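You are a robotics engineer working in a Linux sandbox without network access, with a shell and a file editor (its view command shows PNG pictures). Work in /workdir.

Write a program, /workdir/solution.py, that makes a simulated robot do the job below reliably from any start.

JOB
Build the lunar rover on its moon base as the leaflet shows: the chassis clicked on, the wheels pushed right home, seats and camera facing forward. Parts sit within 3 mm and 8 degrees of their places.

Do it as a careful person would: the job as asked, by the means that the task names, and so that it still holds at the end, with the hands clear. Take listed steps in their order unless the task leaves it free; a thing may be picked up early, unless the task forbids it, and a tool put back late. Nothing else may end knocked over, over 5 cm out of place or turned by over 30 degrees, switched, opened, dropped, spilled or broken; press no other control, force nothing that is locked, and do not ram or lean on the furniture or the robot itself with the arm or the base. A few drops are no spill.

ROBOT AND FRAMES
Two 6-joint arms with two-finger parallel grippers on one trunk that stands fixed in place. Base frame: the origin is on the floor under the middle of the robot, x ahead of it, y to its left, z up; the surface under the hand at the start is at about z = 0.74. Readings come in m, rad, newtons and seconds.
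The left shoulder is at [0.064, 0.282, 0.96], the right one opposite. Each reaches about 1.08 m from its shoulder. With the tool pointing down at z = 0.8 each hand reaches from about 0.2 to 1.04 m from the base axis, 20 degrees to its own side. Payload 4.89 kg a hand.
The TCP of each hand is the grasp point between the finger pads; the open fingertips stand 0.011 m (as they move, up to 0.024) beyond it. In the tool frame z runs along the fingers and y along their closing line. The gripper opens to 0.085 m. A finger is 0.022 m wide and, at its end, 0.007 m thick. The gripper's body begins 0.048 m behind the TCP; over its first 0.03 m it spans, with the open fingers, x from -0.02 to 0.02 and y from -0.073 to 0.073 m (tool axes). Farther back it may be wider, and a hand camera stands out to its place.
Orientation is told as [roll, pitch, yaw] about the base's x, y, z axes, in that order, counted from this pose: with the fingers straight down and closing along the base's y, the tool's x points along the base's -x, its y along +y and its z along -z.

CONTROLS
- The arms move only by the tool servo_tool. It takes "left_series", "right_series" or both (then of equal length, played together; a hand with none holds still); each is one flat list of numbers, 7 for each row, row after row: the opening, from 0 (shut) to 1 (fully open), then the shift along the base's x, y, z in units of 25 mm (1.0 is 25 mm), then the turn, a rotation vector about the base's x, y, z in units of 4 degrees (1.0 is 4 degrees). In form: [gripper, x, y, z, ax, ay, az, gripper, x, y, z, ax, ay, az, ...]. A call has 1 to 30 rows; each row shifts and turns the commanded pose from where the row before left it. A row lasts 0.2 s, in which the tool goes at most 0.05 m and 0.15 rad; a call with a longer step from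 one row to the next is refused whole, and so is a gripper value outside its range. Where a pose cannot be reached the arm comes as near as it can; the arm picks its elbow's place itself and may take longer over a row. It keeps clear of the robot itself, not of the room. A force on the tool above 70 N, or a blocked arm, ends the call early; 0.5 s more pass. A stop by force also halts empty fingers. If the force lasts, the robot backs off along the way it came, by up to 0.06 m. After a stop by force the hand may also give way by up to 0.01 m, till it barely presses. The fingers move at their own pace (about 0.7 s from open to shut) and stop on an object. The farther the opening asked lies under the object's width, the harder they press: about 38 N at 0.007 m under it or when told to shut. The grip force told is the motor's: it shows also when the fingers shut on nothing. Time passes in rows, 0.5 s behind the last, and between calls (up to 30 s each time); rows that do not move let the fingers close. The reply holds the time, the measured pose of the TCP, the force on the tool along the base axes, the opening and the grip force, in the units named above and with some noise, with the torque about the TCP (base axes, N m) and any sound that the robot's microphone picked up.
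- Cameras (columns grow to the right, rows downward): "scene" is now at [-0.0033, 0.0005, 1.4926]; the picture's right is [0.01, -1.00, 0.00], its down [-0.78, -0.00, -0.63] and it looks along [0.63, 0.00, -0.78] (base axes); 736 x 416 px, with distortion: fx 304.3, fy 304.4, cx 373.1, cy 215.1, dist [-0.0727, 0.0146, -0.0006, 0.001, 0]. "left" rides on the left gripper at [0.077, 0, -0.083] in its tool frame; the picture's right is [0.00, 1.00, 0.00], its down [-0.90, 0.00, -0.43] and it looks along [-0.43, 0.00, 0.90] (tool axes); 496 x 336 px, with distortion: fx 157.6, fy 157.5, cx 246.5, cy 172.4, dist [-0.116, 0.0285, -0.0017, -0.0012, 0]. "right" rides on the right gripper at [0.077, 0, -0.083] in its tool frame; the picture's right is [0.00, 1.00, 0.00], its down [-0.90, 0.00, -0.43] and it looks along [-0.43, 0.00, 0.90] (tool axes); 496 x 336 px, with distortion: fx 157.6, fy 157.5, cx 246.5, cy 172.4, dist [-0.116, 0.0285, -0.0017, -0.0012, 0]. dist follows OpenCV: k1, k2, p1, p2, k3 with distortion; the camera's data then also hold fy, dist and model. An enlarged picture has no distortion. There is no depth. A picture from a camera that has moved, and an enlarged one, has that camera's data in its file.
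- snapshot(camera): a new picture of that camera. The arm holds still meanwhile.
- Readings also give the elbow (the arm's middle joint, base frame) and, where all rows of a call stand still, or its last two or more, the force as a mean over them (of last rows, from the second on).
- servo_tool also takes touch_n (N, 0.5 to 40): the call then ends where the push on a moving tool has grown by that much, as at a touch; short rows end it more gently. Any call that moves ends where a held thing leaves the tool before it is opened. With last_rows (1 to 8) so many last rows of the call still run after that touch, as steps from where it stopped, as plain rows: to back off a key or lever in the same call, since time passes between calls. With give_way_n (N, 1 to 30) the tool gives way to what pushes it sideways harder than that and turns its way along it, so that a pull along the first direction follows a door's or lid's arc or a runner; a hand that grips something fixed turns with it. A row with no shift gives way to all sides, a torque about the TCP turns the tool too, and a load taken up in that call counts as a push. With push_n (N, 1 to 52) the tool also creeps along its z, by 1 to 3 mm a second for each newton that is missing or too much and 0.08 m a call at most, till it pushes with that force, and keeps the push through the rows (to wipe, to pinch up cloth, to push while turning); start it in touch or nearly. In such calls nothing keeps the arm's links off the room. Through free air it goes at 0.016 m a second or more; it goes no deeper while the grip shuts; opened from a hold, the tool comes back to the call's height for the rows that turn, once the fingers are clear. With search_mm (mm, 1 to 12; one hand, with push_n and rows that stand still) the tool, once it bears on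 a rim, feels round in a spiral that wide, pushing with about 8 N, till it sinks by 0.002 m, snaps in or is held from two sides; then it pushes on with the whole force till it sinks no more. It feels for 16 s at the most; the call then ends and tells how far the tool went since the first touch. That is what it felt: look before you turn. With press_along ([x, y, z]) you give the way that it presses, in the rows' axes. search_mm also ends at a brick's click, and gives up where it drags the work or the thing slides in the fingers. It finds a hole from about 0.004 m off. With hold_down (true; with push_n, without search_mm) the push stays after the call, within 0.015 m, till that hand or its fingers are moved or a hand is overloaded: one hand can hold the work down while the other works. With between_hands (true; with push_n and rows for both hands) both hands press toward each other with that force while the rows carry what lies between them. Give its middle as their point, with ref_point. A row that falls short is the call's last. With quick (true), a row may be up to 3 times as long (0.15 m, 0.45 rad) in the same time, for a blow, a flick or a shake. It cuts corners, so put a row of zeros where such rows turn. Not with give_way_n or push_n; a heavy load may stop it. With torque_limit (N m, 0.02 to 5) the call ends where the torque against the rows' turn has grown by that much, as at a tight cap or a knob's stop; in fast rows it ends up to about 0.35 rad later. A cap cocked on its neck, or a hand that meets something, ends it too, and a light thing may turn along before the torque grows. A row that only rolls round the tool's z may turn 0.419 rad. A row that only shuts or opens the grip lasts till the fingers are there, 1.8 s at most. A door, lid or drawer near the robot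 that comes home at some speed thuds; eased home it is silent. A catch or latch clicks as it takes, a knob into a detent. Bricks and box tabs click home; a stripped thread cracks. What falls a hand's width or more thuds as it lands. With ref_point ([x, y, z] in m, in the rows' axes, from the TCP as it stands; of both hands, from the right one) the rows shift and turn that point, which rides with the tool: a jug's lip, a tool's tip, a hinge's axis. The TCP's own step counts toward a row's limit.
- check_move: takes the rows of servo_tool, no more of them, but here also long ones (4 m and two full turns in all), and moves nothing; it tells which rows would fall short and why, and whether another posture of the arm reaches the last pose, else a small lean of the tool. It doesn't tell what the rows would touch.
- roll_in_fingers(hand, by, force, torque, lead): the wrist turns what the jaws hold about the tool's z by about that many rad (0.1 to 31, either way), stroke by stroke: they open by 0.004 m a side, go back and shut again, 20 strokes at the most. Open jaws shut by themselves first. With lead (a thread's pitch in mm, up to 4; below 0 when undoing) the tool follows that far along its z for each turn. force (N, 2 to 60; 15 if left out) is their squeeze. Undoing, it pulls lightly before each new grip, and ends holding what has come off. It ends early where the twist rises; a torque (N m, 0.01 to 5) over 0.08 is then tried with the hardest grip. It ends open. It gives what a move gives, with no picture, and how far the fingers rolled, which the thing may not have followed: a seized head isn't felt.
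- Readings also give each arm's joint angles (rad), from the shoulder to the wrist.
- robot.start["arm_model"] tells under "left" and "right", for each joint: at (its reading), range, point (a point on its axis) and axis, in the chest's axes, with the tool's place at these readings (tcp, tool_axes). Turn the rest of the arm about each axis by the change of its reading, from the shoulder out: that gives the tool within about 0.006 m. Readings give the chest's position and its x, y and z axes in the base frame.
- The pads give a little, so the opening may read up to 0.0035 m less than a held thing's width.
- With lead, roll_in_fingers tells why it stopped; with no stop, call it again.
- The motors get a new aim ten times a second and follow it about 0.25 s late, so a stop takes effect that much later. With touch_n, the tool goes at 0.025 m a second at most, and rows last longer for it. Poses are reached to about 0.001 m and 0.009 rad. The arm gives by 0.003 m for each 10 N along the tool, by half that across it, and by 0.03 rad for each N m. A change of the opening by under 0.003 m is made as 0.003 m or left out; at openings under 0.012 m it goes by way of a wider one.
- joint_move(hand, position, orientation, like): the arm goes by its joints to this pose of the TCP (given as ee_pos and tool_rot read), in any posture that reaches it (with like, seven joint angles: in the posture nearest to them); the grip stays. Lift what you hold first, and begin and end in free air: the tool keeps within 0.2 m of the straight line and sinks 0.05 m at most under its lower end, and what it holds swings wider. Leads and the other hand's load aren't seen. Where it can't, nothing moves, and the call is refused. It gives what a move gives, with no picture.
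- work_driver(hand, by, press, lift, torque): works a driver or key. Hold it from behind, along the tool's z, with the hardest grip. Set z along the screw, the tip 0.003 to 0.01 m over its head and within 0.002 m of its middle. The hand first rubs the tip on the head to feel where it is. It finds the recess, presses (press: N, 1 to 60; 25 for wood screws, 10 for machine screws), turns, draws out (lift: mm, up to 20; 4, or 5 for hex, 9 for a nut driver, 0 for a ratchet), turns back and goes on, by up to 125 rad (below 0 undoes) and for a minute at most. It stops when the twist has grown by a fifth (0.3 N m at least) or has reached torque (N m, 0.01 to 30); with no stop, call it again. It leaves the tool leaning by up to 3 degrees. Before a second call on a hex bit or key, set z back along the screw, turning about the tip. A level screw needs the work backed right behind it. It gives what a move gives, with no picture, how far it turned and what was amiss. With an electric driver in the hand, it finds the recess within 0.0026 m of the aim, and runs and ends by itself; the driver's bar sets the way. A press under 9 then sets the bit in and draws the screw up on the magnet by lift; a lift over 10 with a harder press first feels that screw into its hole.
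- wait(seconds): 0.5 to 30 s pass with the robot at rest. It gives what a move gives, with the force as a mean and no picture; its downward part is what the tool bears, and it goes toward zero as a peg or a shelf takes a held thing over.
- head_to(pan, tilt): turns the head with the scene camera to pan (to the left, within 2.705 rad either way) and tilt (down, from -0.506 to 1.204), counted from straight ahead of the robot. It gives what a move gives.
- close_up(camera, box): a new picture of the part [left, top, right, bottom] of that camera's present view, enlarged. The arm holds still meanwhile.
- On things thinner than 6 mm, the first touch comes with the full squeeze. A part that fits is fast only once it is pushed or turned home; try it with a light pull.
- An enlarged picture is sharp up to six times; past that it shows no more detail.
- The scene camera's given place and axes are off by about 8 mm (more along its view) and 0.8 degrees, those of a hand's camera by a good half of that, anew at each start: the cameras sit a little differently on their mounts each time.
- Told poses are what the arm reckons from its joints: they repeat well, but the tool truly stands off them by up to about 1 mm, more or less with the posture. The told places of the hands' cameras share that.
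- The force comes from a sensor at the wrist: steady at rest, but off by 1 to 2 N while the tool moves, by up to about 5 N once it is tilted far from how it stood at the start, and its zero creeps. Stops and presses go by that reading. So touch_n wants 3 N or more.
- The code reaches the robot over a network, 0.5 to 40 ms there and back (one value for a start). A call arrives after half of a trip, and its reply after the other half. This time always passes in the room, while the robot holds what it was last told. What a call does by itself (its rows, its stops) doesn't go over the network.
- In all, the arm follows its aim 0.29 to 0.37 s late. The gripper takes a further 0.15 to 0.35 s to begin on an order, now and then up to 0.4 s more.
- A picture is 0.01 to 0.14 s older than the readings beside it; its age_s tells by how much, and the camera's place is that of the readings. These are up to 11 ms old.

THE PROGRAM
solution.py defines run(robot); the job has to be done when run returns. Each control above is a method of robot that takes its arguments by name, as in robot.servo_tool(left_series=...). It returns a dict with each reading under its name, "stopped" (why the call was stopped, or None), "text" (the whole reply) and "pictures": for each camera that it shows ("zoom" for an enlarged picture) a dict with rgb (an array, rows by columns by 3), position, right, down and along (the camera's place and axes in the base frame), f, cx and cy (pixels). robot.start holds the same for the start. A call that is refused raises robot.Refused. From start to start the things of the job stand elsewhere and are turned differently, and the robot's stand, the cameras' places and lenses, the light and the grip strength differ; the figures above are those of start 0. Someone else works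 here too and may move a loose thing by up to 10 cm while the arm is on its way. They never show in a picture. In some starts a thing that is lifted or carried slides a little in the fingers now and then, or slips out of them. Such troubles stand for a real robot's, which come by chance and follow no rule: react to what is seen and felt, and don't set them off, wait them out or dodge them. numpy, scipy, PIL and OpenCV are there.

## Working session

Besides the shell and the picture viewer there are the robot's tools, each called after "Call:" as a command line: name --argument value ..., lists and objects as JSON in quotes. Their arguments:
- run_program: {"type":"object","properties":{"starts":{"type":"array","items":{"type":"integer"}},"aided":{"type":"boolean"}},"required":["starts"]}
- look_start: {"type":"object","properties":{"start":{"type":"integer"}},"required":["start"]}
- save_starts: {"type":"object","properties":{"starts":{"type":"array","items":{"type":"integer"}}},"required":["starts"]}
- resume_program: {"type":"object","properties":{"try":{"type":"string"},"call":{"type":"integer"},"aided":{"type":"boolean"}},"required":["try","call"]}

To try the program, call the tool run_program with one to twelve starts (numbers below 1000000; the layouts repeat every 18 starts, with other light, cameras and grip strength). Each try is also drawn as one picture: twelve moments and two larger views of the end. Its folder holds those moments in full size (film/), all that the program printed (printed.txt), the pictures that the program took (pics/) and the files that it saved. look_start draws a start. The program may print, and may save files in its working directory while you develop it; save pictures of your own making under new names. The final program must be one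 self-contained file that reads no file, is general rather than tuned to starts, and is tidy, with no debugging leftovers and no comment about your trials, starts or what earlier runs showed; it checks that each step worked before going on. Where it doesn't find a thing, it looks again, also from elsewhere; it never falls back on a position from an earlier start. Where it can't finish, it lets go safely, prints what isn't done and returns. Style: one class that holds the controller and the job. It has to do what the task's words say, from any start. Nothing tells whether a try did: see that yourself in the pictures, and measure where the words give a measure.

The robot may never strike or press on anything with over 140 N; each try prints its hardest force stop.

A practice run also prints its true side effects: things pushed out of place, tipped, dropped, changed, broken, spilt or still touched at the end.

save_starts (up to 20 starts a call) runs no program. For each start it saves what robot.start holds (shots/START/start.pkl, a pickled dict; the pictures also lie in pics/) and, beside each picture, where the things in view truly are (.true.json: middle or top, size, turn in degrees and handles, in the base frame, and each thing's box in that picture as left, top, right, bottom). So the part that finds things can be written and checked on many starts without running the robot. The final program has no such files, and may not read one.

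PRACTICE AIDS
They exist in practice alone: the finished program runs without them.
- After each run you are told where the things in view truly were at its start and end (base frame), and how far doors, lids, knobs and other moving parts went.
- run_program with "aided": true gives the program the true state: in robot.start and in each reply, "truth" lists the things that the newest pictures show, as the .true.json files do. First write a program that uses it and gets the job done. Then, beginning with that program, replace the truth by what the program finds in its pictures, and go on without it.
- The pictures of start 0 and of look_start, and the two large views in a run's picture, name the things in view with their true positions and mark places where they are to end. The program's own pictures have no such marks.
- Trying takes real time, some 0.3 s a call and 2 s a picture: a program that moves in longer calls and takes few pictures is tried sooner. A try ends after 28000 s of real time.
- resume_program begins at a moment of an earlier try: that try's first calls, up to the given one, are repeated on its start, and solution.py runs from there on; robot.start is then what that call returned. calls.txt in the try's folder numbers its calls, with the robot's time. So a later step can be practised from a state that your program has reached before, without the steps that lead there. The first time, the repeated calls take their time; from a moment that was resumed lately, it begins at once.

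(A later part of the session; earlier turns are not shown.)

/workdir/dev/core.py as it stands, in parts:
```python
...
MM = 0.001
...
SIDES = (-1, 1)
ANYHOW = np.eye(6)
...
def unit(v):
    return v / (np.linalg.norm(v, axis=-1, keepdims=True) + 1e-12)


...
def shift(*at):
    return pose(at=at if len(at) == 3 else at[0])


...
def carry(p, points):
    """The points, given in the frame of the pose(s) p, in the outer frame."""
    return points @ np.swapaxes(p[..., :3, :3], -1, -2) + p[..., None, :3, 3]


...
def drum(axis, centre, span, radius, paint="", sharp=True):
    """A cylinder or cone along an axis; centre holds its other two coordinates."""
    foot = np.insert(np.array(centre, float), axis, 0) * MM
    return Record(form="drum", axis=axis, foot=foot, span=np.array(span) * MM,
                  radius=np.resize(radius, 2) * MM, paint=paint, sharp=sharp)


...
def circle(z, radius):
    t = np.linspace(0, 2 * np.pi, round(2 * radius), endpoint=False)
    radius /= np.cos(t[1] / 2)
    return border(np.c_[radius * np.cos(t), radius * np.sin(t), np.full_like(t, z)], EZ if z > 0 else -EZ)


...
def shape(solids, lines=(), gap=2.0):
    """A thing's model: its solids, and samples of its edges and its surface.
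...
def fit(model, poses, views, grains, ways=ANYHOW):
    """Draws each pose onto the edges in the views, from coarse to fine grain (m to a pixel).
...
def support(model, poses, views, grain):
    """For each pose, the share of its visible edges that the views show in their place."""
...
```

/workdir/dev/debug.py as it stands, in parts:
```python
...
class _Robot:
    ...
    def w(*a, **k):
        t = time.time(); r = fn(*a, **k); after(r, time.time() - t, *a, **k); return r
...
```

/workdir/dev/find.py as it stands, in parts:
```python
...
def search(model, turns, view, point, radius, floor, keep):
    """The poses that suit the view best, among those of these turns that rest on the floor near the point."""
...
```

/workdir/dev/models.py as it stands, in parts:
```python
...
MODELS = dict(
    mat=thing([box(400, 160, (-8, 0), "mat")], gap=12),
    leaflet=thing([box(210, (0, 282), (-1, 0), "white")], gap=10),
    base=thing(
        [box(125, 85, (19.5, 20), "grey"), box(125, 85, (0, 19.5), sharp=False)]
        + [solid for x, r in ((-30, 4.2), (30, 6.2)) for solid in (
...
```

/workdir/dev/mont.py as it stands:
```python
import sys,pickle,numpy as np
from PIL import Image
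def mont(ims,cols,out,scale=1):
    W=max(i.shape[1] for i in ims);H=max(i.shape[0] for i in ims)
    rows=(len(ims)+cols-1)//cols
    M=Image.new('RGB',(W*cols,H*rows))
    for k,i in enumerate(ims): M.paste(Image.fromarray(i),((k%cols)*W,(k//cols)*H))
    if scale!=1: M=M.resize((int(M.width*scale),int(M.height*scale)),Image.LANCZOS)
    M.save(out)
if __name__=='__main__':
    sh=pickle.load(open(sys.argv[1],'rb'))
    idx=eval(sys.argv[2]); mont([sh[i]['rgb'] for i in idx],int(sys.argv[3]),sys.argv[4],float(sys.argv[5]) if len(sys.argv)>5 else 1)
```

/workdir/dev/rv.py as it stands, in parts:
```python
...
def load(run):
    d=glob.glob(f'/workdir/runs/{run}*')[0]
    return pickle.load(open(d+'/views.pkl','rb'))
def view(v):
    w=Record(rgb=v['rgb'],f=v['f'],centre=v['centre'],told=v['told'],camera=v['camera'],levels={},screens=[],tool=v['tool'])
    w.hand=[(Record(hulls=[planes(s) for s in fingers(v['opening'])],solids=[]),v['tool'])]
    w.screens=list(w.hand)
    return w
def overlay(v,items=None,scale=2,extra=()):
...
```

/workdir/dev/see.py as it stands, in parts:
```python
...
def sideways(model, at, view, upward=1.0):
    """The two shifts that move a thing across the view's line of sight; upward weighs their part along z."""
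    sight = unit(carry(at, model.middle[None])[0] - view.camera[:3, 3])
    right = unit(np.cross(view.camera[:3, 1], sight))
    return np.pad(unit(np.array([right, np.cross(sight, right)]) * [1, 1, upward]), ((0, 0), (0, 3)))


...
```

```bash
cd /workdir/dev; cut -c1-220 ../runs/021_start6/log.txt; cat ../runs/021_start6/printed.txt | tail -5
```

```text
 117 #  3 S2 (0, 0) [ -0.2 -20.3   0.4] -> [  0.1 -16.5   0.8] [-0.2 -0.2  0.3] -> [ 0.  -8.4  1. ] [0.  0.1 0.2] rot [-0.   0.  -0.1] 4.8s None
 122 #  4 S2 (0, 0) [ -0.2 -20.3   0.4] -> [  0.1 -16.5   0.8] [-0.2 -0.2  0.3] -> [ 0.1 -0.9  0.7] [ 1.1 -6.4  1.2] rot [-0.1  0.3 -0. ] 7.9s None
 127 #  5 S2 (0, 0) [ -0.2 -20.3   0.4] -> [  0.1 -16.5   0.8] [-0.2 -0.2  0.3] -> [-0.  -0.8  0.7] [ 0.9 -5.8 -1.4] rot [-0.1  0.3 -0. ] 10.9s None
 133 # 10  held d[-0.  -0.1 -0. ] r0.0 sup 0.88/0.88/0.59 err [-1.2  0.   1.3]
 133 # 10  rover d[ 0.3 -0.2] yaw0.02 sup 0.82 err [0.2 0.  0. ]
 141 # 13 S2 (1.2, 0) [  1.  -20.2   0.5] -> [  0.8 -17.5   0.7] [-0.8 -1.4  1.1] -> [  0.3 -10.2   1.2] [ 0.1 -0.7 -0.4] rot [ 0.5  0.1 -0. ] 4.8s None
 146 # 14 S2 (1.2, 0) [  1.  -20.2   0.5] -> [  0.8 -17.5   0.7] [-0.8 -1.4  1.1] -> [ 0.2 -0.6  1.3] [ 0.5 -6.  -0.1] rot [ 0.5 -0.1  0.1] 8.6s None
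 150 # 15 S2 (1.2, 0) [  1.  -20.2   0.5] -> [  0.8 -17.5   0.7] [-0.8 -1.4  1.1] -> [ 0.2 -0.6  1.4] [ 0.6 -6.3 -0.1] rot [ 0.5 -0.1  0.1] 11.6s None
 158 # 21  held d[ 0. -0.  0.] r0.0 sup 0.89/0.89/0.59 err [-0.8  0.3  1.5]
 158 # 21  rover d[0.1 0.1] yaw0.00 sup 0.76 err [-0.7  0.2  0. ]
 168 # 25 S2 (0, -1.5) [ -0.2 -21.2  -0.6] -> [  0.1 -18.4  -0.4] [-0.8 -0.3 -0.4] -> [  0.4 -15.4   1. ] [-1.3 -0.9 -0.8] rot [-0.   0.1 -0. ] 4.7s None
 171 # 26 S2 (0, -1.5) [ -0.2 -21.2  -0.6] -> [  0.1 -18.4  -0.4] [-0.8 -0.3 -0.4] -> [ 0.2 -3.9  0.8] [-1.2 -0.9  0. ] rot [-0.   0.1 -0. ] 7.8s None
 173 # 27 S2 (0, -1.5) [ -0.2 -21.2  -0.6] -> [  0.1 -18.4  -0.4] [-0.8 -0.3 -0.4] -> [ 0.1 -1.   0.9] [-1.  -5.7 -0.3] rot [-0.5  0.2 -0.1] 10.9s None
 177 # 31  held d[-0.  0. -0.] r-0.0 sup 0.90/0.89/0.60 err [-1.1  0.5  1.7]
 178 # 31  rover d[ 0.2 -0. ] yaw0.01 sup 0.79 err [-0.5  0.2  0. ]
 185 # 36 S2 (-1, 0.5) [ -1.  -20.7   1.7] -> [ -0.3 -17.1   0.9] [ 0.8  0.2 -0.3] -> [-0.2 -5.7  1. ] [ 0.  -1.3 -0.7] rot [0. 0. 0.] 4.7s None
 189 # 37 S2 (-1, 0.5) [ -1.  -20.7   1.7] -> [ -0.3 -17.1   0.9] [ 0.8  0.2 -0.3] -> [-0.3 -1.   0.8] [ 0.3 -6.1 -1.4] rot [-0.6  0.5 -0.1] 7.8s None
 194 # 38 S2 (-1, 0.5) [ -1.  -20.7   1.7] -> [ -0.3 -17.1   0.9] [ 0.8  0.2 -0.3] -> [-0.3 -1.   0.9] [ 0.6 -4.2  0.2] rot [-0.6  0.3 -0. ] 10.9s None
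 199 # 42  held d[0. 0. 0.] r-0.0 sup 0.85/0.85/0.60 err [-1.1  0.8  1.1]
 199 # 42  rover d[-0.1  0.4] yaw-0.03 sup 0.81 err [-0.6  0.5  0. ]
 211 # 47 S2 (0, -2.5) [  0.1 -20.2  -0.7] -> [ -0.1 -18.2  -0.6] [-0.5  0.  -3.9] -> [  0.5 -15.3   1. ] [-2.1 -0.7 -5. ] rot [0.1 0.  0. ] 4.6s None
 215 # 48 S2 (0, -2.5) [  0.1 -20.2  -0.7] -> [ -0.1 -18.2  -0.6] [-0.5  0.  -3.9] -> [ 0.5 -4.6  0.9] [-0.5  0.2 -5.9] rot [0.1 0.  0. ] 7.7s None
 219 # 49 S2 (0, -2.5) [  0.1 -20.2  -0.7] -> [ -0.1 -18.2  -0.6] [-0.5  0.  -3.9] -> [ 0.3 -0.8  0.8] [ 0.3 -5.5 -5.3] rot [-0.   0.2  0.1] 10.8s None
 225 # 53  held d[ 0. -0.  0.] r0.0 sup 0.87/0.87/0.61 err [-0.6  0.2  1.6]
 225 # 53  rover d[ 0.2 -0.3] yaw-0.03 sup 0.81 err [-0.5  0.1  0. ]
 233 # 56 S2 (2.2, -1) [  2.1 -21.   -0.5] -> [  1.6 -18.5   0. ] [-0.9 -0.5 -0.4] -> [  0.5 -15.4   1.2] [-3.  -1.7  0. ] rot [0.7 0.2 0.1] 4.6s None
 236 # 57 S2 (2.2, -1) [  2.1 -21.   -0.5] -> [  1.6 -18.5   0. ] [-0.9 -0.5 -0.4] -> [ 0.3 -6.4  1.2] [ 0.1 -0.5 -0.4] rot [-0.   0.2 -0. ] 7.7s None
 240 # 58 S2 (2.2, -1) [  2.1 -21.   -0.5] -> [  1.6 -18.5   0. ] [-0.9 -0.5 -0.4] -> [ 0.3 -0.9  0.7] [-0.3 -4.2 -0.9] rot [-0.5 -0.1 -0.1] 10.8s None
 246 # 62  held d[ 0. -0.  0.] r0.0 sup 0.88/0.88/0.61 err [-0.6  0.2  1.7]
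 246 # 62  rover d[0.1 0.1] yaw0.01 sup 0.83 err [-0.3  0.2  0. ]
 261 # 66 S4 (0, 0) [ -0.7 -21.2   0.9] -> [ -0.1 -16.7   1.1] [-0.1 -0.4  0.5] -> [-0.3 -0.3  1. ] [ 0.3 -1.4 -0.3] rot [-0.1  0.5 -0.1] 9.7s es on the row's line, as far along as the tool got
 265 # 67 S4 (0, 0) [ -0.7 -21.2   0.9] -> [ -0.1 -16.7   1.1] [-0.1 -0.4  0.5] -> [-0.4 -0.4  1.2] [-0.1 -3.6 -1.2] rot [-0.1  0.6 -0.1] 12.2s None
 270 # 71  held d[0. 0. 0.] r-0.0 sup 0.84/0.85/0.60 err [-1.3  0.4  1.3]
 271 # 71  rover d[0.5 0.2] yaw-0.19 sup 0.83 err [-0.  -0.8  0. ]
 285 # 75 S4 (1.2, 0) [  1.3 -21.3   0.3] -> [  0.4 -17.4   0.8] [-1.1 -0.9  0.2] -> [ 0.  -0.7  0.8] [-0.2 -1.1 -0.4] rot [0.1 0.2 0.1] 9.7s es on the row's line, as far along as the tool got
 289 # 76 S4 (1.2, 0) [  1.3 -21.3   0.3] -> [  0.4 -17.4   0.8] [-1.1 -0.9  0.2] -> [ 0.1 -0.7  0.7] [ 0.3 -3.6  0.2] rot [-0.   0.4  0.1] 12.4s None
 294 # 80  held d[ 0. -0.  0.] r0.0 sup 0.86/0.87/0.60 err [-1.   0.2  2. ]
 294 # 80  rover d[0.3 0.3] yaw-0.04 sup 0.74 err [ 0.2 -0.5  0. ]
 312 # 85 S4 (0, -1.5) [ -0.1 -22.   -0.4] -> [ -0.2 -18.5  -0.4] [-0.2 -0.5 -1.3] -> [ 0.2 -1.   0.7] [ 0.2 -3.6 -1.2] rot [-0.6  0.5  0. ] 11.1s None
 315 # 86 S4 (0, -1.5) [ -0.1 -22.   -0.4] -> [ -0.2 -18.5  -0.4] [-0.2 -0.5 -1.3] -> [ 0.2 -0.9  0.7] [ 0.5 -6.3 -0.3] rot [-0.6  0.5  0. ] 13.8s None
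 321 # 90  held d[-0.  0. -0.] r-0.0 sup 0.86/0.86/0.87 err [-0.9  0.5  1.4]
 321 # 90  rover d[ 0.3 -0. ] yaw0.02 sup 0.75 err [-0.5 -0.6  0. ]
 333 # 93 S4 (-1, 0.5) [ -0.5 -21.7   1.3] -> [-0.  -1.2  0.8] [ 0.3 -1.  -0.2] -> [ 0.4 -1.1  0.9] [-1.1 -3.4 -0.2] rot [-0.   0.2  0.1] 7.4s None
 340 # 99  held d[-0. -0. -0.] r-0.0 sup 0.84/0.83/0.61 err [-1.  -0.1  1.7]
 340 # 99  rover d[-0.3  0.1] yaw0.02 sup 0.78 err [-0.7 -0.5  0. ]
 358 #105 S4 (0, -2.5) [  0.  -21.3  -0.9] -> [  0.  -18.5  -0.6] [-1.1 -0.3 -3.6] -> [  0.4 -17.1  -0.3] [-1.2  0.6 -6. ] rot [-0.   0.3 -0. ] 9.3s es on the row's line, as far along as the tool got
 361 #106 S4 (0, -2.5) [  0.  -21.3  -0.9] -> [  0.  -18.5  -0.6] [-1.1 -0.3 -3.6] -> [  0.2 -16.4  -0.2] [-1.6 -0.3 -5.4] rot [0. 0. 0.] 11.1s es on the row's line, as far along as the tool got
 372 #108 S4 (0, -2.5) [  0.  -21.3  -0.9] -> [  0.  -18.5  -0.6] [-1.1 -0.3 -3.6] -> [ 0.1 -0.   0.7] [-0.1 -5.5 -5. ] rot [-0.   0.8  0.1] 19.7s None
 382 #114  held d[-2.  -0.1  1.2] r-5.4 sup 0.41/0.41/0.58 err [1.8 0.5 0.1]
 382 #114  rover d[-0.2 -0.1] yaw0.09 sup 0.79 err [ 0.2 -0.4  0. ]
 398 #118 S4 (2.2, -1) [  2.7 -19.4  -1.6] -> [  2.4 -16.1  -1.3] [ 0.2 -1.   0. ] -> [ 0.3  1.4 -0.4] [ 1.6 -3.6  2.9] rot [-0.   0.1  0. ] 10.4s None
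 401 #119 S4 (2.2, -1) [  2.7 -19.4  -1.6] -> [  2.4 -16.1  -1.3] [ 0.2 -1.   0. ] -> [ 0.3  1.7 -0.4] [-0.5 -6.1  1.6] rot [0.1 0.3 0. ] 12.5s None
 414 #127  held d[-0.4  0.  -0.3] r-0.0 sup 0.51/0.53/0.56 err [ 1.6  0.  -0.1]
 415 #127  rover d[-17.8  -1.8] yaw4.65 sup 0.73 err [-0.6 -0.   0. ]
```

```bash
cd /workdir/dev; cat > t14.py <<'EOF'
from rv import *
V={v['call']:v for v in load('019_start6')}
print(sorted(V)[:70])
ims=[]
for c in (111,114,118):
    v=V[c]; ims.append(overlay(v,scale=2)); ims.append(overlay(v,items=[],scale=2))
mont(ims,2,'/tmp/o.png')
EOF
python t14.py
```

```text
[19, 21, 23, 25, 26, 29, 33, 35, 39, 40, 47, 51, 53, 55, 58, 63, 67, 68, 71, 72, 81, 82, 94, 97, 100, 103, 106, 111, 114, 115, 118, 119, 129, 130, 148, 151, 153, 155, 157, 162, 167, 171, 172, 175, 176, 182, 183, 185, 189, 191, 193, 196, 201, 204, 205, 208, 209, 214, 215, 222, 223, 226, 246, 250, 252, 257, 259, 263, 268, 271]
```

View /tmp/o.png

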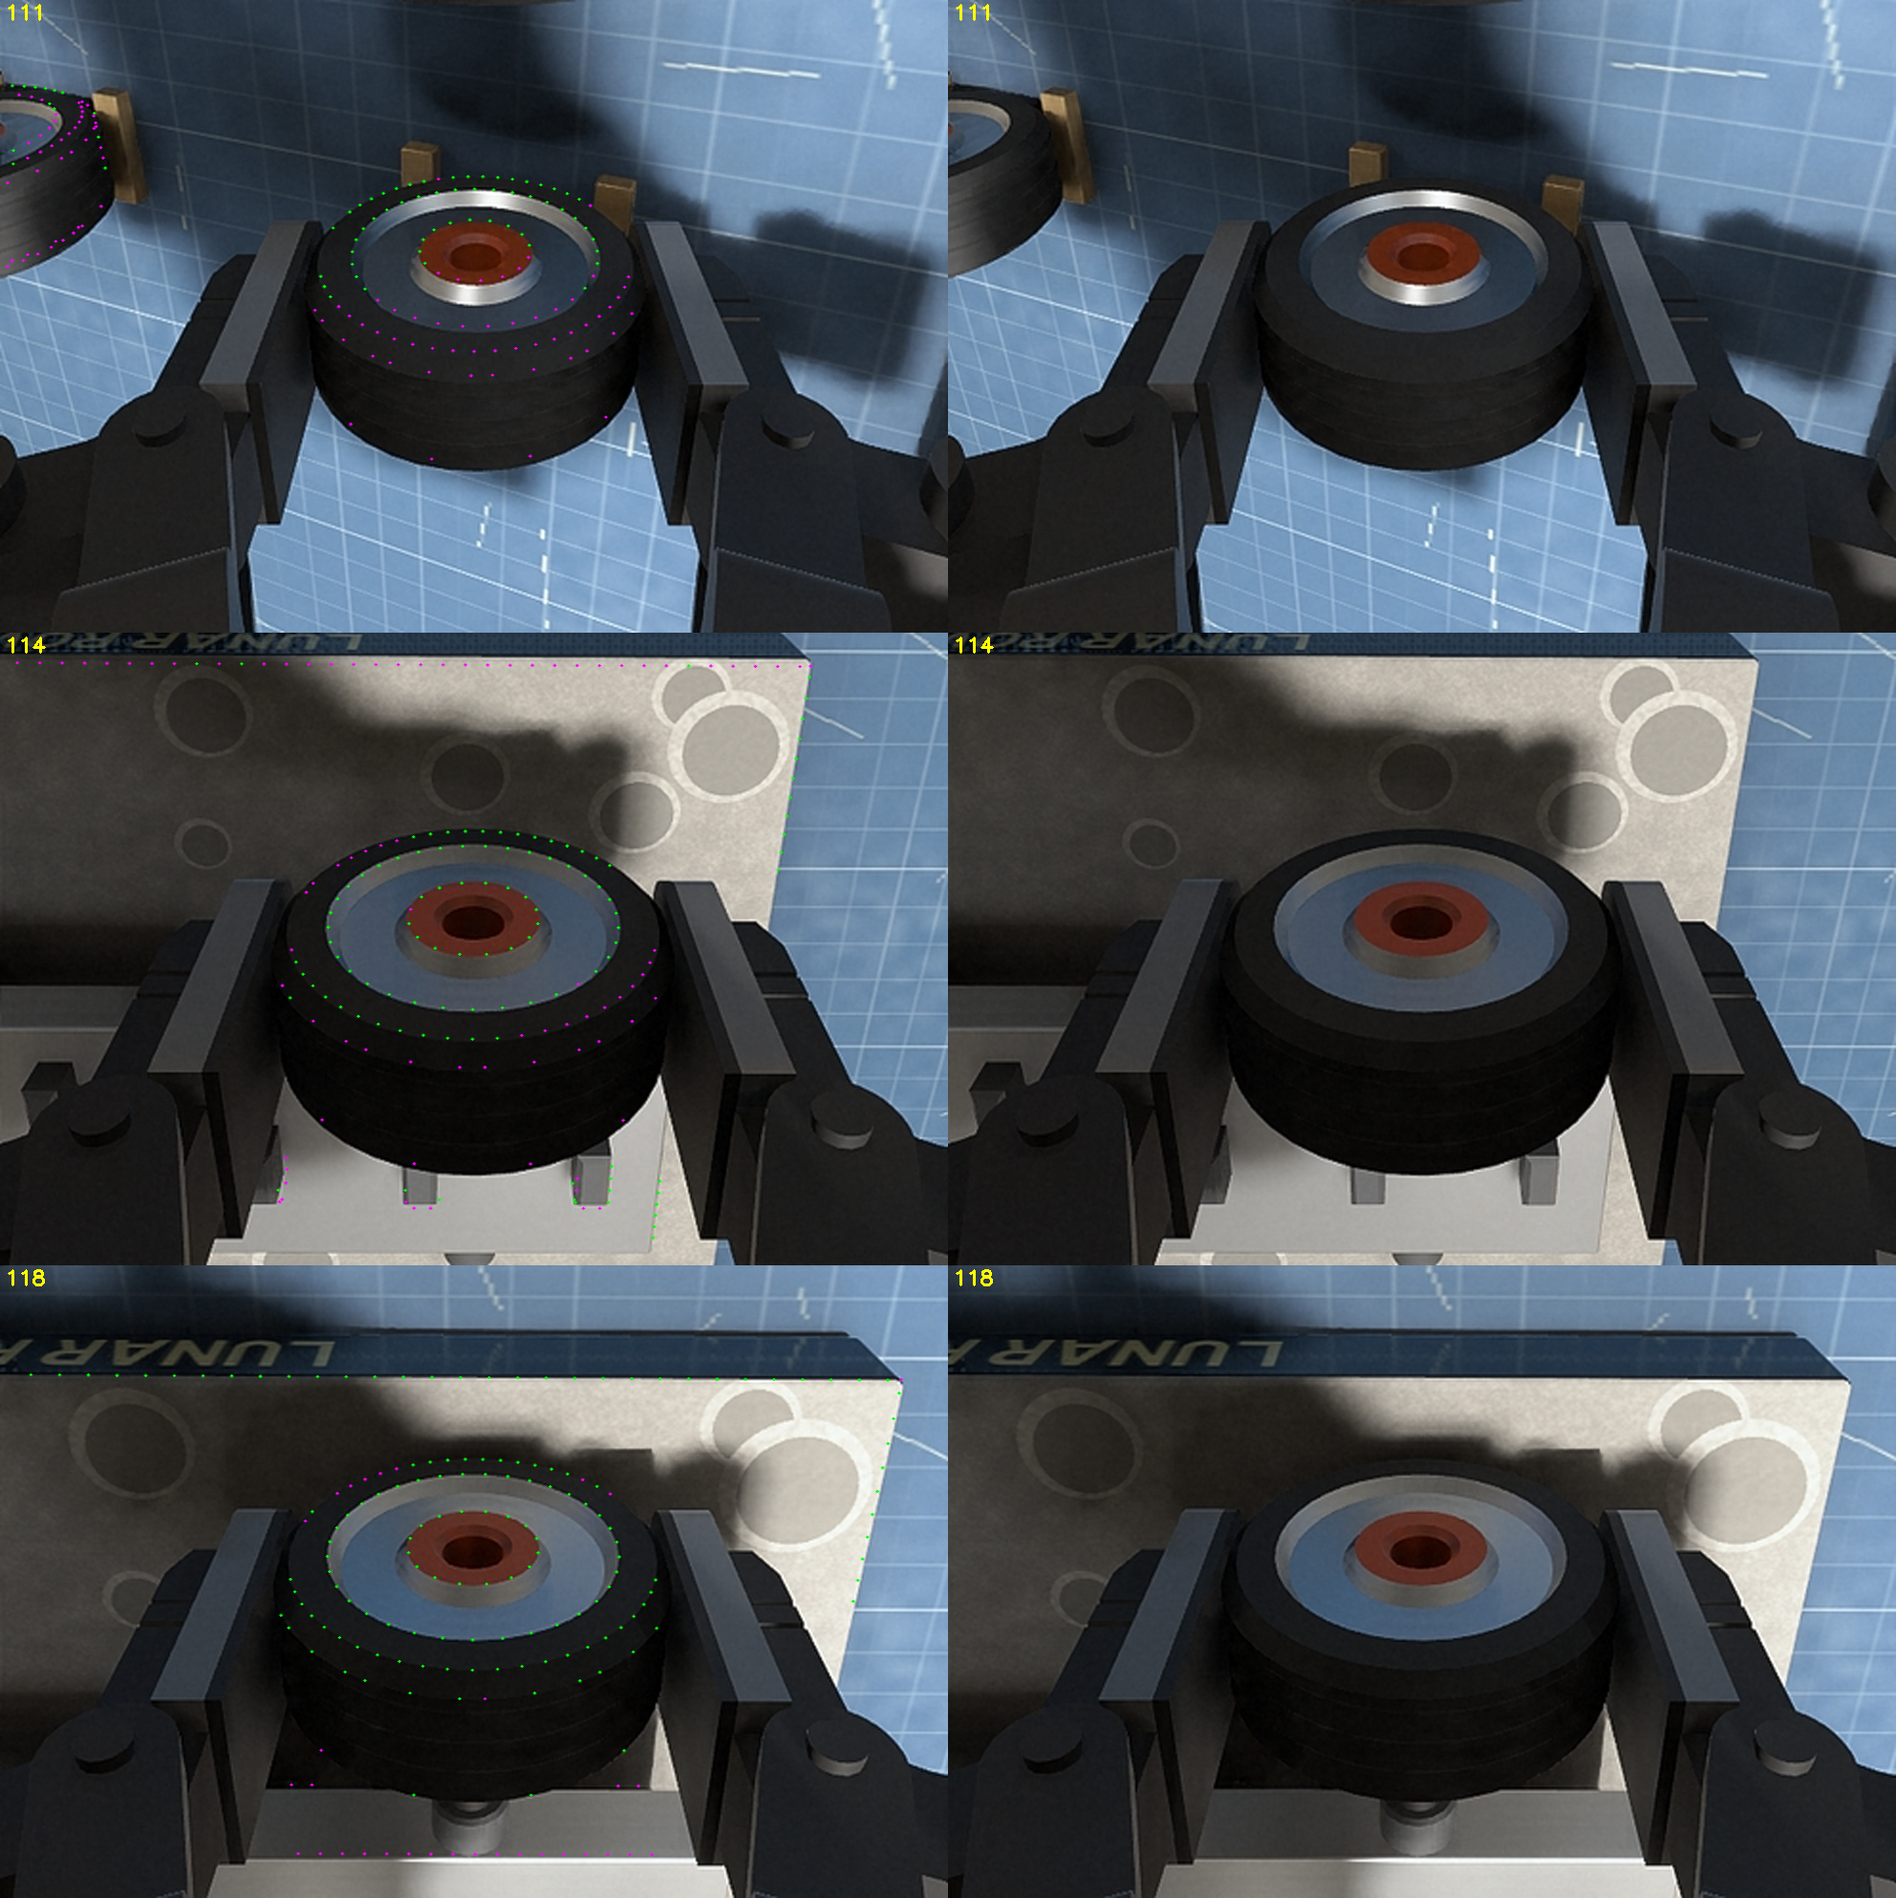

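```bash
cd /workdir/dev; cat > t15.py <<'EOF'
from rv import *
import collections
np.set_printoptions(precision=1,suppress=True,linewidth=200)
for run in ('018_start1','019_start2','019_start3','019_start4','019_start5','019_start6'):
    V=load(run); out=collections.defaultdict(list)
    for i,v in enumerate(V):
        if v['load'] and not V[i-1]['load']:
            k=v['load']; m=MODELS[k]; w=view(v); at=v['tool']@v['held']
            # general 6dof fit
            sight=unit(carry(at,m.middle[None])[0]-w.camera[:3,3])
            P=fit(m,np.array([shift(sight*d*MM)@at for d in(0,-2,2)]),[w],[.8*MM,.4*MM,.25*MM],ANYHOW[:3])
            s=support(m,P,[w],.4*MM); p=P[s.argmax()]
            d=(p-at)[:3,3]*1e3
            out[v['side']].append(f"{k[:4]}{d@sight:+.1f}({s.max():.2f})")
    for s in out: print(run,s,' '.join(out[s]))
EOF
python t15.py
```

```text
018_start1 1 chas-0.5(0.82) seat-0.4(0.88) seat-0.8(0.71) cons-0.5(0.70) ches+0.5(0.76) ches+2.0(0.74) came-0.6(0.75) batt+0.1(0.75)
018_start1 -1 whee+0.6(0.85) whee+0.9(0.85) whee+1.6(0.76) whee+0.2(0.86) cons+2.1(0.79) roof+0.1(0.78) mast+0.6(0.59) dish-0.8(0.50)
019_start2 1 chas-0.3(0.77) seat-0.2(0.75) seat-4.0(0.69) cons-0.4(0.76) ches-1.3(0.85) came-1.4(0.73) batt+0.4(0.79) mast-1.5(0.66)
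019_start2 -1 whee-1.6(0.94) whee-1.8(0.90) whee-1.8(0.90) whee-1.9(0.84) roof-1.7(0.82) dish-2.1(0.71)
019_start3 1 chas-0.3(0.61) whee-1.6(0.83) seat+0.2(0.88) seat-0.9(0.84) cons+1.1(0.75) cons+0.8(0.75) ches-0.7(0.81) came-1.5(0.62) batt-0.0(0.83)
019_start3 -1 whee-1.1(0.87) whee-1.7(0.76) whee-2.6(0.86) batt+0.5(0.61) roof-0.6(0.78) mast-0.8(0.73) dish-0.5(0.60)
019_start4 1 chas-0.6(0.79) whee-1.9(0.91) seat-1.1(0.84) seat-1.2(0.84) cons-0.9(0.81) ches-2.0(0.77) came-2.4(0.67) batt-1.2(0.88)
019_start4 -1 whee-1.2(0.93) whee-2.3(0.88) whee-1.5(0.83) roof-0.9(0.81) mast-0.2(0.70) dish-5.0(0.41) dish+4.2(0.51)
019_start5 1 chas+0.0(0.72) seat-0.1(0.88) seat+0.2(0.82) cons-3.6(0.74) ches-1.6(0.84) came-1.7(0.66) batt-1.0(0.92) roof+1.2(0.68)
019_start5 -1 whee-2.2(0.92) whee-2.7(0.85) whee-1.2(0.73) whee-2.6(0.80) mast-1.2(0.66) dish-1.4(0.76)
019_start6 1 chas-0.2(0.67) seat+1.1(0.83) seat-0.4(0.88) cons-4.6(0.70) cons-0.7(0.85) ches-1.2(0.73) ches-1.1(0.86)
019_start6 -1 whee-2.4(0.95) whee-1.7(0.87) whee-1.7(0.91) whee-2.1(0.85)
```

```bash
cd /workdir/dev; cat > t16.py <<'EOF'
from rv import *
ims=[]
for run in ('019_start2','019_start5'):
    V=load(run)
    idx=[i for i,v in enumerate(V) if v['load']=='dish']
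    print(run,[V[i]['call'] for i in idx],[v['call'] for v in V[idx[0]-5:idx[0]]],[v['call'] for v in V[idx[-1]:]])
    for i in (idx[0]-4,idx[0],idx[-1]+1):
        ims.append(overlay(V[i],scale=1.3))
mont(ims,3,'/tmp/o.png')
EOF
python t16.py
```

```text
019_start2 [508, 509, 512, 513] [486, 492, 493, 500, 505] [513, 519, 520, 522, 524, 528, 530, 532, 536, 552, 554, 556, 558, 560, 564, 581, 584, 586, 588, 592, 595, 613, 616, 618, 620, 622, 624]
019_start5 [551, 552, 555, 556] [535, 537, 539, 542, 548] [556, 563, 564, 569, 571, 573]
```

View /tmp/o.png

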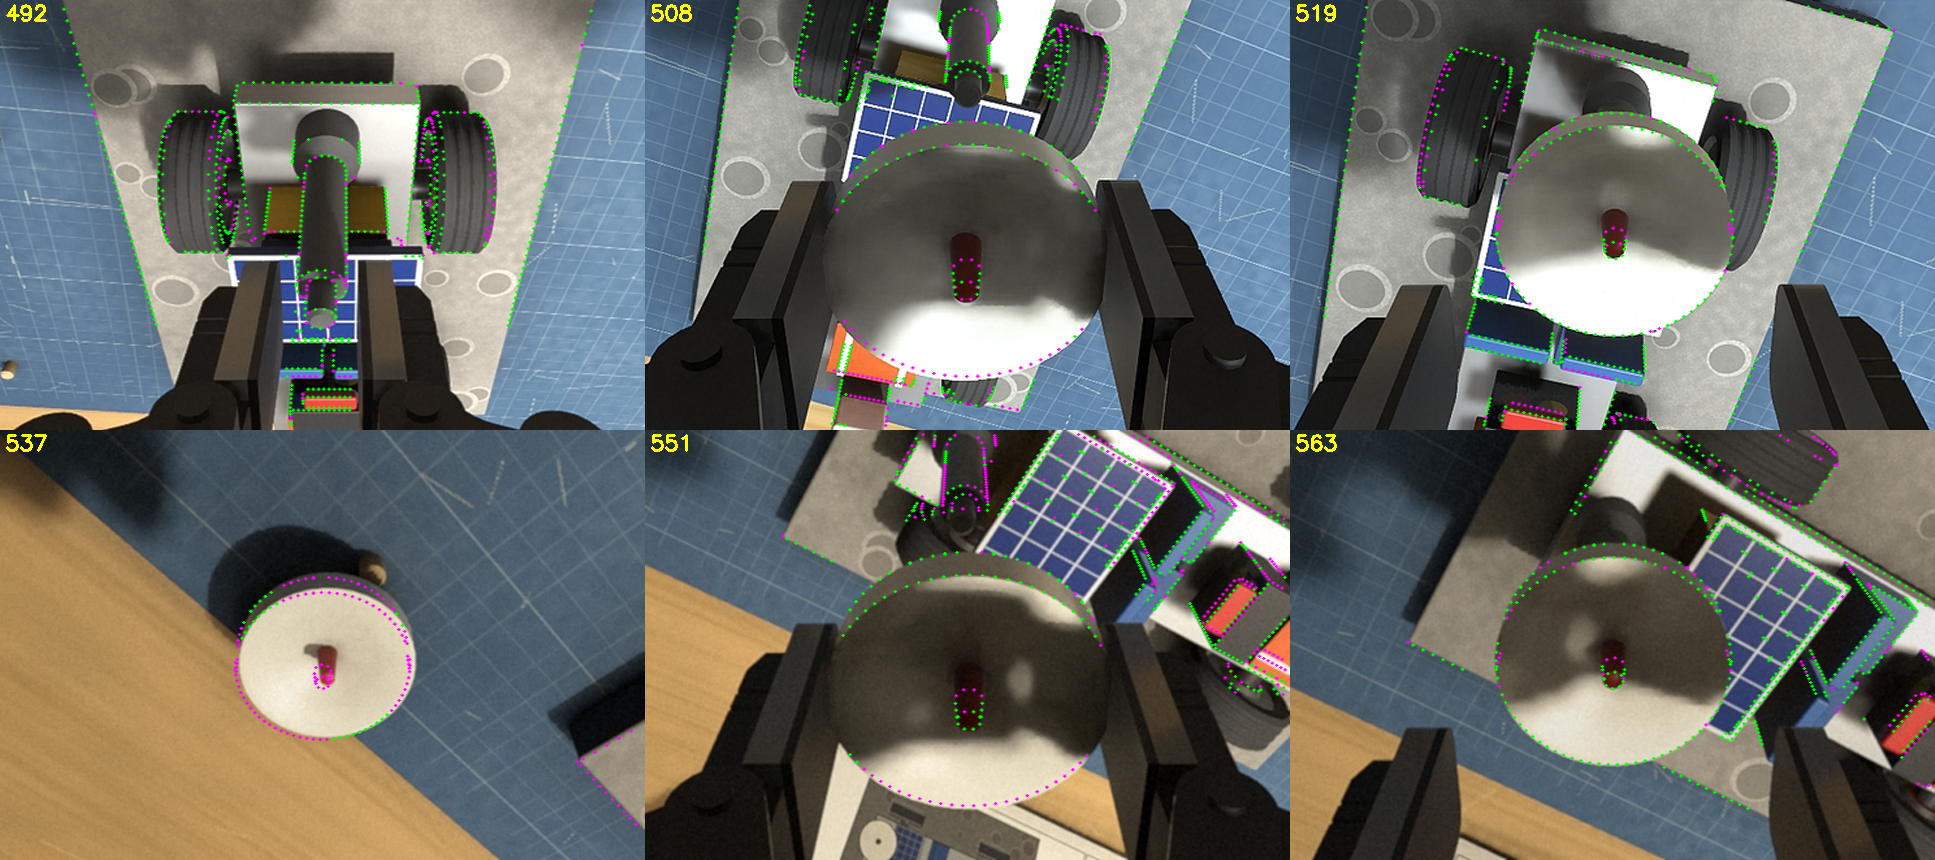

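```bash
cd /workdir/dev; cat > t17.py <<'EOF'
from rv import *
import sys
from scipy.optimize import minimize
np.set_printoptions(precision=2,suppress=True,linewidth=200)
kind=sys.argv[1]
G=[]
for run in ('019_start2','019_start3','019_start4','019_start5','019_start6'):
    V=load(run)
    for i,v in enumerate(V):
        if v['load']==kind and not V[i-1]['load']:
            w=view(v); w2=view(V[i-1]); at=v['tool']@v['held']
            sight=unit(carry(at,MODELS[kind].middle[None])[0]-w.camera[:3,3])
            G.append((w,shift(-0.6*MM*sight)@at,run,v['call']))
    del V
def wheel(p):
    a,b,c,d,e=p
    return shape([drum(2,(0,0),(-e,e),24,'black'),drum(2,(0,0),(-d,-e),(c,24),'black'),drum(2,(0,0),(e,d),(24,c),'black'),drum(2,(0,0),(-d-.02,d+.02),a,sharp=False),drum(2,(0,0),(-d-.05,d+.05),b,'red',sharp=False)],
      [l for s in SIDES for r in(a,b) for l in circle((d+.05)*s,r)],gap=2.5)
def dish(p):
    lo,hi,r,tip,pr=p
    return shape([drum(2,(0,0),(0,12),8,'white'),drum(2,(0,0),(12,lo),(8,r),'white'),drum(2,(0,0),(lo,hi),r,'white'),drum(2,(0,0),(hi,tip),(pr+.4,pr),'red')],circle(0,4))
make,p0=dict(wheel=(wheel,[17.5,7.9,22,8.95,7]),dish=(dish,[17.5,25.3,24,30.5,1.9]))[kind]
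def score(p,show=False):
    m=make(p); s=[]
    for w,at,run,c in G:
        P=np.concatenate([fit(m,at,[w],g,sideways(m,at,w)) for g in([.8*MM,.4*MM],)])
        s.append(support(m,P,[w],.25*MM).max())
    if show: print(np.array(s))
    return np.mean(s)
p=np.array(p0,float); best=score(p,True)
for step in(.4,.2,.1,.1):
    for k in range(len(p)):
        for sg in(1,-1):
            while True:
                q=p.copy(); q[k]+=sg*step; s=score(q)
                if s>best: p,best=q,s
                else: break
    print(step,p,best,flush=True)
score(p,True)
EOF
(timeout 550 python t17.py wheel > /tmp/w.txt &  timeout 550 python t17.py dish > /tmp/d.txt; wait); cat /tmp/w.txt /tmp/d.txt
```

```text
[0.79 0.72 0.7  0.69 0.83 0.71 0.6  0.48 0.85 0.69 0.51 0.72 0.59 0.44 0.62 0.44 0.52 0.73 0.72 0.56]
0.4 [17.5   7.9  22.4   8.95  7.  ] 0.6858223778575125
0.2 [17.7   8.1  22.2   9.15  7.  ] 0.8062563999056008
0.1 [17.7   8.   22.2   9.25  7.  ] 0.8088573031291706
0.1 [17.7   8.   22.2   9.25  7.  ] 0.8088573031291706
[0.88 0.89 0.87 0.87 0.73 0.8  0.76 0.78 0.81 0.88 0.81 0.77 0.85 0.77 0.6  0.73 0.87 0.84 0.85 0.83]
[0.5  0.53 0.28 0.38 0.65]
0.4 [17.1 25.7 24.  30.9  1.9] 0.5067105578638081
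0.2 [17.1 25.7 24.  30.7  1.9] 0.5158723512712771
0.1 [17.2 25.7 24.  30.8  1.9] 0.5164869883972125
0.1 [17.2 25.7 24.  30.8  1.9] 0.5164869883972125
[0.67 0.48 0.31 0.38 0.74]
```

```bash
cd /workdir/dev; for r in 019_start2 019_start3 019_start4 019_start5; do echo $r; grep "in_place" ../runs/$r/log.txt | tail -14 | grep -v "  *0\. *\] r\|-0\. *\] r" | cut -c10-100; done; grep -h "locate" ../runs/019*/log.txt | awk '{k=$3; if(k=="locate")k=$4; print k, $0}' | python -c "
import sys,re,collections,numpy as np
d=collections.defaultdict(list)
for l in sys.stdin:
    m=re.search(r'locate (\w+).*err \[(.*?)\]',l)
    if m: d[m[1]].append([float(x) for x in m[2].split()])
for k in d: print(k,len(d[k]),np.round(np.median(d[k],0),1))
"
```

```text
019_start2
  in_place seat True d[-0.6  0.  -0.3] r1.3 sup 0.74
  in_place wheel True d[-0.6 -0.5 -0.5] r0.6 sup 0.74
  in_place wheel True d[-0.2 -0.4 -0.5] r0.4 sup 0.74
  in_place dish True d[ 0.4  0.1 -0.3] r0.4 sup 0.73
  in_place roof True d[ 0.3  0.2 -0.2] r0.6 sup 0.72
  in_place chest True d[-0.2 -0.1  0.2] r0.3 sup 0.75
  in_place console True d[-0.4 -0.3 -0.2] r0.2 sup 0.70
  in_place seat True d[ 0.1 -0.1 -0.1] r0.7 sup 0.72
  in_place seat True d[-0.6 -0.  -0.2] r1.3 sup 0.71
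  in_place wheel True d[-0.6 -0.5 -0.6] r0.5 sup 0.74
  in_place wheel True d[-0.   0.   0.1] r2.1 sup 0.59
  in_place wheel True d[-0.2 -0.4 -0.4] r0.6 sup 0.74
019_start3
  in_place wheel True d[-0.2 -0.4 -0.7] r1.3 sup 0.54
  in_place wheel True d[ 0.5 -0.3  0.9] r0.9 sup 0.61
  in_place wheel True d[ 0.7 -0.3 -0.2] r0.8 sup 0.56
  in_place dish True d[-0.5  0.5 -0.6] r3.4 sup 0.54
  in_place roof True d[0.1 0.7 0.6] r2.6 sup 0.73
  in_place camera True d[-0.4 -0.1  0.1] r0.7 sup 0.67
  in_place chest True d[1.2 0.3 1. ] r3.0 sup 0.65
  in_place console True d[-0.1 -0.2  0.1] r0.5 sup 0.64
  in_place seat True d[-0.1  0.2  0.3] r1.4 sup 0.61
  in_place seat True d[0.2 0.6 0.1] r2.8 sup 0.65
  in_place wheel True d[-0.3  0.  -0.3] r0.9 sup 0.76
  in_place wheel True d[-0.2 -0.4 -1. ] r0.7 sup 0.55
  in_place wheel True d[ 0.5 -0.2  0.6] r0.5 sup 0.64
  in_place wheel True d[ 0.5 -0.4 -0.7] r0.8 sup 0.55
019_start4
  in_place wheel True d[-0.2  0.4 -0.3] r0.1 sup 0.71
  in_place wheel True d[ 0.1 -0.5 -0.4] r0.6 sup 0.66
  in_place dish True d[ 0.2  0.2 -0.3] r0.8 sup 0.70
  in_place roof True d[0.6 0.1 0.1] r1.6 sup 0.80
  in_place camera True d[-1.  -0.3 -0.1] r1.3 sup 0.71
  in_place chest True d[-0.1  0.2  0.4] r1.5 sup 0.79
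  in_place seat True d[-0.   0.7 -0.2] r0.7 sup 0.77
  in_place seat True d[-0.2  0.2 -0.1] r0.5 sup 0.82
  in_place wheel True d[-0.3  0.8 -0.4] r0.5 sup 0.77
  in_place wheel True d[ 0.  -0.4 -0.7] r0.6 sup 0.65
  in_place wheel True d[-0.1  0.4 -0.5] r0.2 sup 0.69
  in_place wheel True d[ 0.2 -0.5 -0.5] r0.5 sup 0.67
019_start5
  in_place dish True d[ 0.2 -0.1 -0.3] r0.3 sup 0.68
  in_place roof True d[-0.1  0.3  0.6] r2.0 sup 0.72
  in_place chest True d[ 0.3 -0.   0.4] r0.7 sup 0.74
  in_place console True d[ 0.5 -0.2 -0.2] r0.8 sup 0.70
  in_place wheel True d[ 0.1 -0.3 -0.8] r0.8 sup 0.66
  in_place wheel True d[ 0.4  0.1 -0.4] r0.1 sup 0.71
  in_place wheel True d[ 0.2 -0.3 -0.6] r0.7 sup 0.64
chassis 7 [0.1 0.2 0.7]
console 10 [ 0.2 -0.   0.8]
chest 11 [0.3 0.6 0.8]
camera 6 [0.  0.1 0.6]
wheel 31 [ 0.  -0.1  1. ]
roof 11 [-152.   178.6   24. ]
mast 5 [ 0.1 -0.2  0.9]
seat 18 [0.4 0.3 1. ]
dish 5 [0.2 0.1 1.1]
battery 5 [ 0.4 -0.2  0.8]
```

```bash
cd /workdir/dev; grep -n "spot\|locate\|SETBACK\|STEP" ../runs/019_start0/log.txt | cut -c1-330 | head -70; ls ../runs/019_start0/pics | head -30 | tr '\n' ' '; grep -h locate ../runs/01[89]*/log.txt | sed -E 's/.*locate (\w+) n. m([0-9.]+).*/\1 \2/' | sort | awk '{a[$1]=a[$1]" "$2} END{for(k in a)print k,a[k]}'
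```

```text
12: 134 # 39 spot 97s chassis[673 272] wheel[ 496 -199] wheel[ 557 -299] wheel[ 497 -299] wheel[ 557 -199] seat[556 385] seat[ 776 -296] console[567 316] chest[631 414] camera[558 223] battery[489  -3] roof[ 575 -132] mast[ 460 -320] dish[ 581 -420] mem 899
13: 134 # 39 STEP chassis
14: 153 # 46  locate chassis n2 m0.78 lead0.18 T0 [672.12 270.46 760.26] err [0.1 0.5 0.5] 4.5s
15: 160 # 50  locate console n2 m0.72 lead0.11 T0 [570.37 315.56 763.51] err [0.4 0.4 0.5] 1.7s
16: 166 # 54  locate chest n2 m0.74 lead0.07 T15 [635.5  414.26 755.48] err [0.5 0.3 0.5] 1.8s
17: 173 # 60  locate camera n2 m0.72 lead0.19 T1 [561.12 222.97 767.85] err [ 0.1 -0.   0.8] 2.0s
33: 212 # 96 STEP front left wheel
34: 220 #100  locate wheel n2 m0.71 lead0.36 T89 [ 557.11 -198.39  773.06] err [ 0.1 -0.4  1.1] 3.4s
35: 231 #105  locate wheel n2 m0.71 lead0.29 T90 [ 497.1  -198.25  772.91] err [ 0.1 -0.3  0.9] 4.3s
36: 254 #109  locate roof n2 m0.41 lead0.05 T107 [ 556.   -102.75  801.09] err [-210.9  204.2   46.1] 16.4s
37: 283 #113  locate roof n3 m0.31 lead0.03 T14 [544.   -69.45 845.19] err [-223.   237.5   90.1] 23.3s
38: 330 #117  locate roof n4 m0.28 lead0.01 T104 [ 548.65 -177.41  869.87] err [-218.3  129.7  114.9] 37.0s
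42: 418 #132 spot 62s wheel[ 497 -198] wheel[ 557 -299] wheel[ 497 -299] wheel[ 557 -198] seat[556 385] seat[ 776 -296] console[570 316] chest[636 414] camera[561 223] battery[489  -3] roof[ 628 -133] mast[ 460 -320] dish[ 581 -420] mem 1182
43: 418 #132 STEP front left wheel
44: 442 #138  locate roof n2 m0.33 lead0.06 T107 [614.93 -94.53 804.8 ] err [-152.   212.5   49.8] 8.8s
45: 461 #140  locate roof n3 m0.41 lead0.11 T34 [ 645.95 -128.46  753.88] err [-121.   178.6   -1.2] 14.3s
49: 536 #154 spot 57s wheel[ 497 -198] wheel[ 557 -299] wheel[ 497 -299] wheel[ 557 -198] seat[556 385] seat[ 776 -296] console[570 316] chest[636 414] camera[561 223] battery[489  -3] roof[ 561 -113] mast[ 460 -320] dish[ 581 -420] mem 1182
50: 536 #154 STEP front left wheel
51: 567 #160  locate roof n2 m0.40 lead0.10 T112 [516.81 -46.4  876.12] err [-250.1  260.6  121.2] 14.9s
55: 655 #174 spot 71s wheel[ 497 -198] wheel[ 557 -299] wheel[ 497 -299] wheel[ 557 -198] seat[556 385] seat[ 776 -296] console[570 316] chest[636 414] camera[561 223] battery[489  -3] roof[ 602 -130] mast[ 460 -320] dish[ 581 -420] mem 1182
56: 655 #174 STEP front left wheel
57: 685 #180  locate roof n2 m0.29 lead0.01 T1 [ 581.78 -109.81  779.13] err [-185.2  197.2   24. ] 12.4s
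61: 780 #195 spot 74s wheel[ 497 -198] wheel[ 557 -299] wheel[ 497 -299] wheel[ 557 -198] seat[556 385] seat[ 776 -296] console[570 316] chest[636 414] camera[561 223] battery[489  -3] roof[628 -55] mast[ 460 -320] dish[ 581 -420] mem 1182
62: 780 #195 STEP front left wheel
79: 826 #222 STEP front right wheel
100: 876 #260 STEP rear left wheel
101: 882 #265  locate wheel n2 m0.72 lead0.38 T90 [ 556.97 -298.34  773.21] err [-0.  -0.3  1.2] 2.6s
102: 890 #270  locate wheel n2 m0.73 lead0.36 T90 [ 496.99 -298.31  773.28] err [-0.  -0.3  1.3] 2.8s
103: 896 #275  locate mast n2 m0.60 lead0.45 T0 [ 453.06 -313.64  784.69] err [0.1 0.4 0.9] 1.4s
120: 935 #308 STEP rear right wheel
133: 965 #331 STEP left seat
134: 972 #335  locate seat n2 m0.64 lead0.12 T84 [ 771.94 -294.14  752.62] err [ 274.9 -644.1  -14.4] 3.4s
143: 980 #340 SETBACK Setback('the fingers met something on the way to the seat') sup 0.6463247535880181 ['build', 'take']
147: 994 #355 spot 0s seat[556 385] seat[ 772 -295] console[570 316] chest[636 414] camera[561 223] battery[489  -3] roof[628 -55] mast[ 453 -314] dish[ 581 -420] mem 1182
153:1006 #363 STEP left seat
154:1012 #368  locate seat n2 m0.61 lead0.11 T83 [ 771.85 -294.11  752.8 ] err [ 274.9 -644.1  -14.2] 2.6s
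163:1018 #372 SETBACK Setback('the fingers met something on the way to the seat') sup 0.7035104429073207 ['build', 'take']
167:1032 #388 spot 0s seat[556 385] seat[ 773 -295] console[570 316] chest[636 414] camera[561 223] battery[489  -3] roof[628 -55] mast[ 453 -314] dish[ 581 -420] mem 1182
173:1044 #396 STEP left seat
174:1051 #404  locate seat n2 m0.61 lead0.07 T83 [ 771.77 -294.22  753.04] err [ 274.8 -644.2  -14. ] 1.5s
183:1057 #408 SETBACK Setback('the fingers met something on the way to the seat') sup 0.6949664731688241 ['build', 'take']
187:1071 #424 spot 0s seat[556 385] seat[ 772 -295] console[570 316] chest[636 414] camera[561 223] battery[489  -3] roof[628 -55] mast[ 453 -314] dish[ 581 -420] mem 1182
193:1081 #433 STEP left seat
194:1087 #437  locate seat n2 m0.62 lead0.08 T83 [ 771.51 -294.27  752.99] err [ 274.5 -644.3  -14. ] 1.4s
203:1093 #442 SETBACK Setback('the fingers met something on the way to the seat') sup 0.6763999662655363 ['build', 'take']
207:1107 #457 spot 0s seat[556 385] seat[ 772 -295] console[570 316] chest[636 414] camera[561 223] battery[489  -3] roof[628 -55] mast[ 453 -314] dish[ 581 -420] mem 1182
213:1119 #467 STEP left seat
214:1125 #471  locate seat n2 m0.62 lead0.12 T83 [ 771.61 -294.21  752.84] err [ 274.6 -644.2  -14.2] 1.7s
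223:1130 #475 SETBACK Setback('the fingers met something on the way to the seat') sup 0.6561425849076133 ['build', 'take']
000_left.json 000_left.png 000_right.json 000_right.png 000_scene.json 000_scene.png 005_zoom.json 005_zoom.png 006_zoom.json 006_zoom.png 007_zoom.json 007_zoom.png 008_zoom.json 008_zoom.png 009_zoom.json 009_zoom.png 010_zoom.json 010_zoom.png 011_zoom.json 011_zoom.png 012_zoom.json 012_zoom.png 013_zoom.json 013_zoom.png 014_zoom.json 014_zoom.png 015_zoom.json 015_zoom.png 016_zoom.json 016_zoom.png camera  0.62 0.64 0.72 0.73 0.74 0.75 0.78 0.79 0.81
battery  0.83 0.84 0.85 0.85 0.89 0.91
dish  0.84 0.87 0.89 0.89 0.90 0.92
chest  0.65 0.66 0.68 0.68 0.71 0.72 0.72 0.73 0.74 0.75 0.75 0.75 0.77 0.78 0.79
wheel  0.55 0.59 0.60 0.61 0.63 0.63 0.63 0.63 0.65 0.65 0.65 0.65 0.66 0.66 0.66 0.66 0.66 0.67 0.67 0.68 0.68 0.68 0.68 0.68 0.68 0.68 0.68 0.68 0.69 0.69 0.69 0.69 0.70 0.70 0.70 0.70 0.70 0.71 0.71 0.71 0.71 0.72 0.72 0.72 0.72 0.73
seat  0.55 0.55 0.57 0.61 0.61 0.62 0.62 0.62 0.63 0.64 0.64 0.64 0.66 0.66 0.67 0.68 0.68 0.69 0.70 0.71 0.72 0.73
console  0.60 0.62 0.63 0.71 0.71 0.72 0.72 0.76 0.76 0.76 0.77 0.78 0.79 0.79 0.79 0.81
mast  0.59 0.60 0.64 0.64 0.66 0.68 0.68
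roof  0.28 0.29 0.31 0.33 0.40 0.41 0.41 0.79 0.81 0.81 0.84 0.87
chassis  0.66 0.68 0.71 0.73 0.74 0.74 0.75 0.77 0.77 0.78
```

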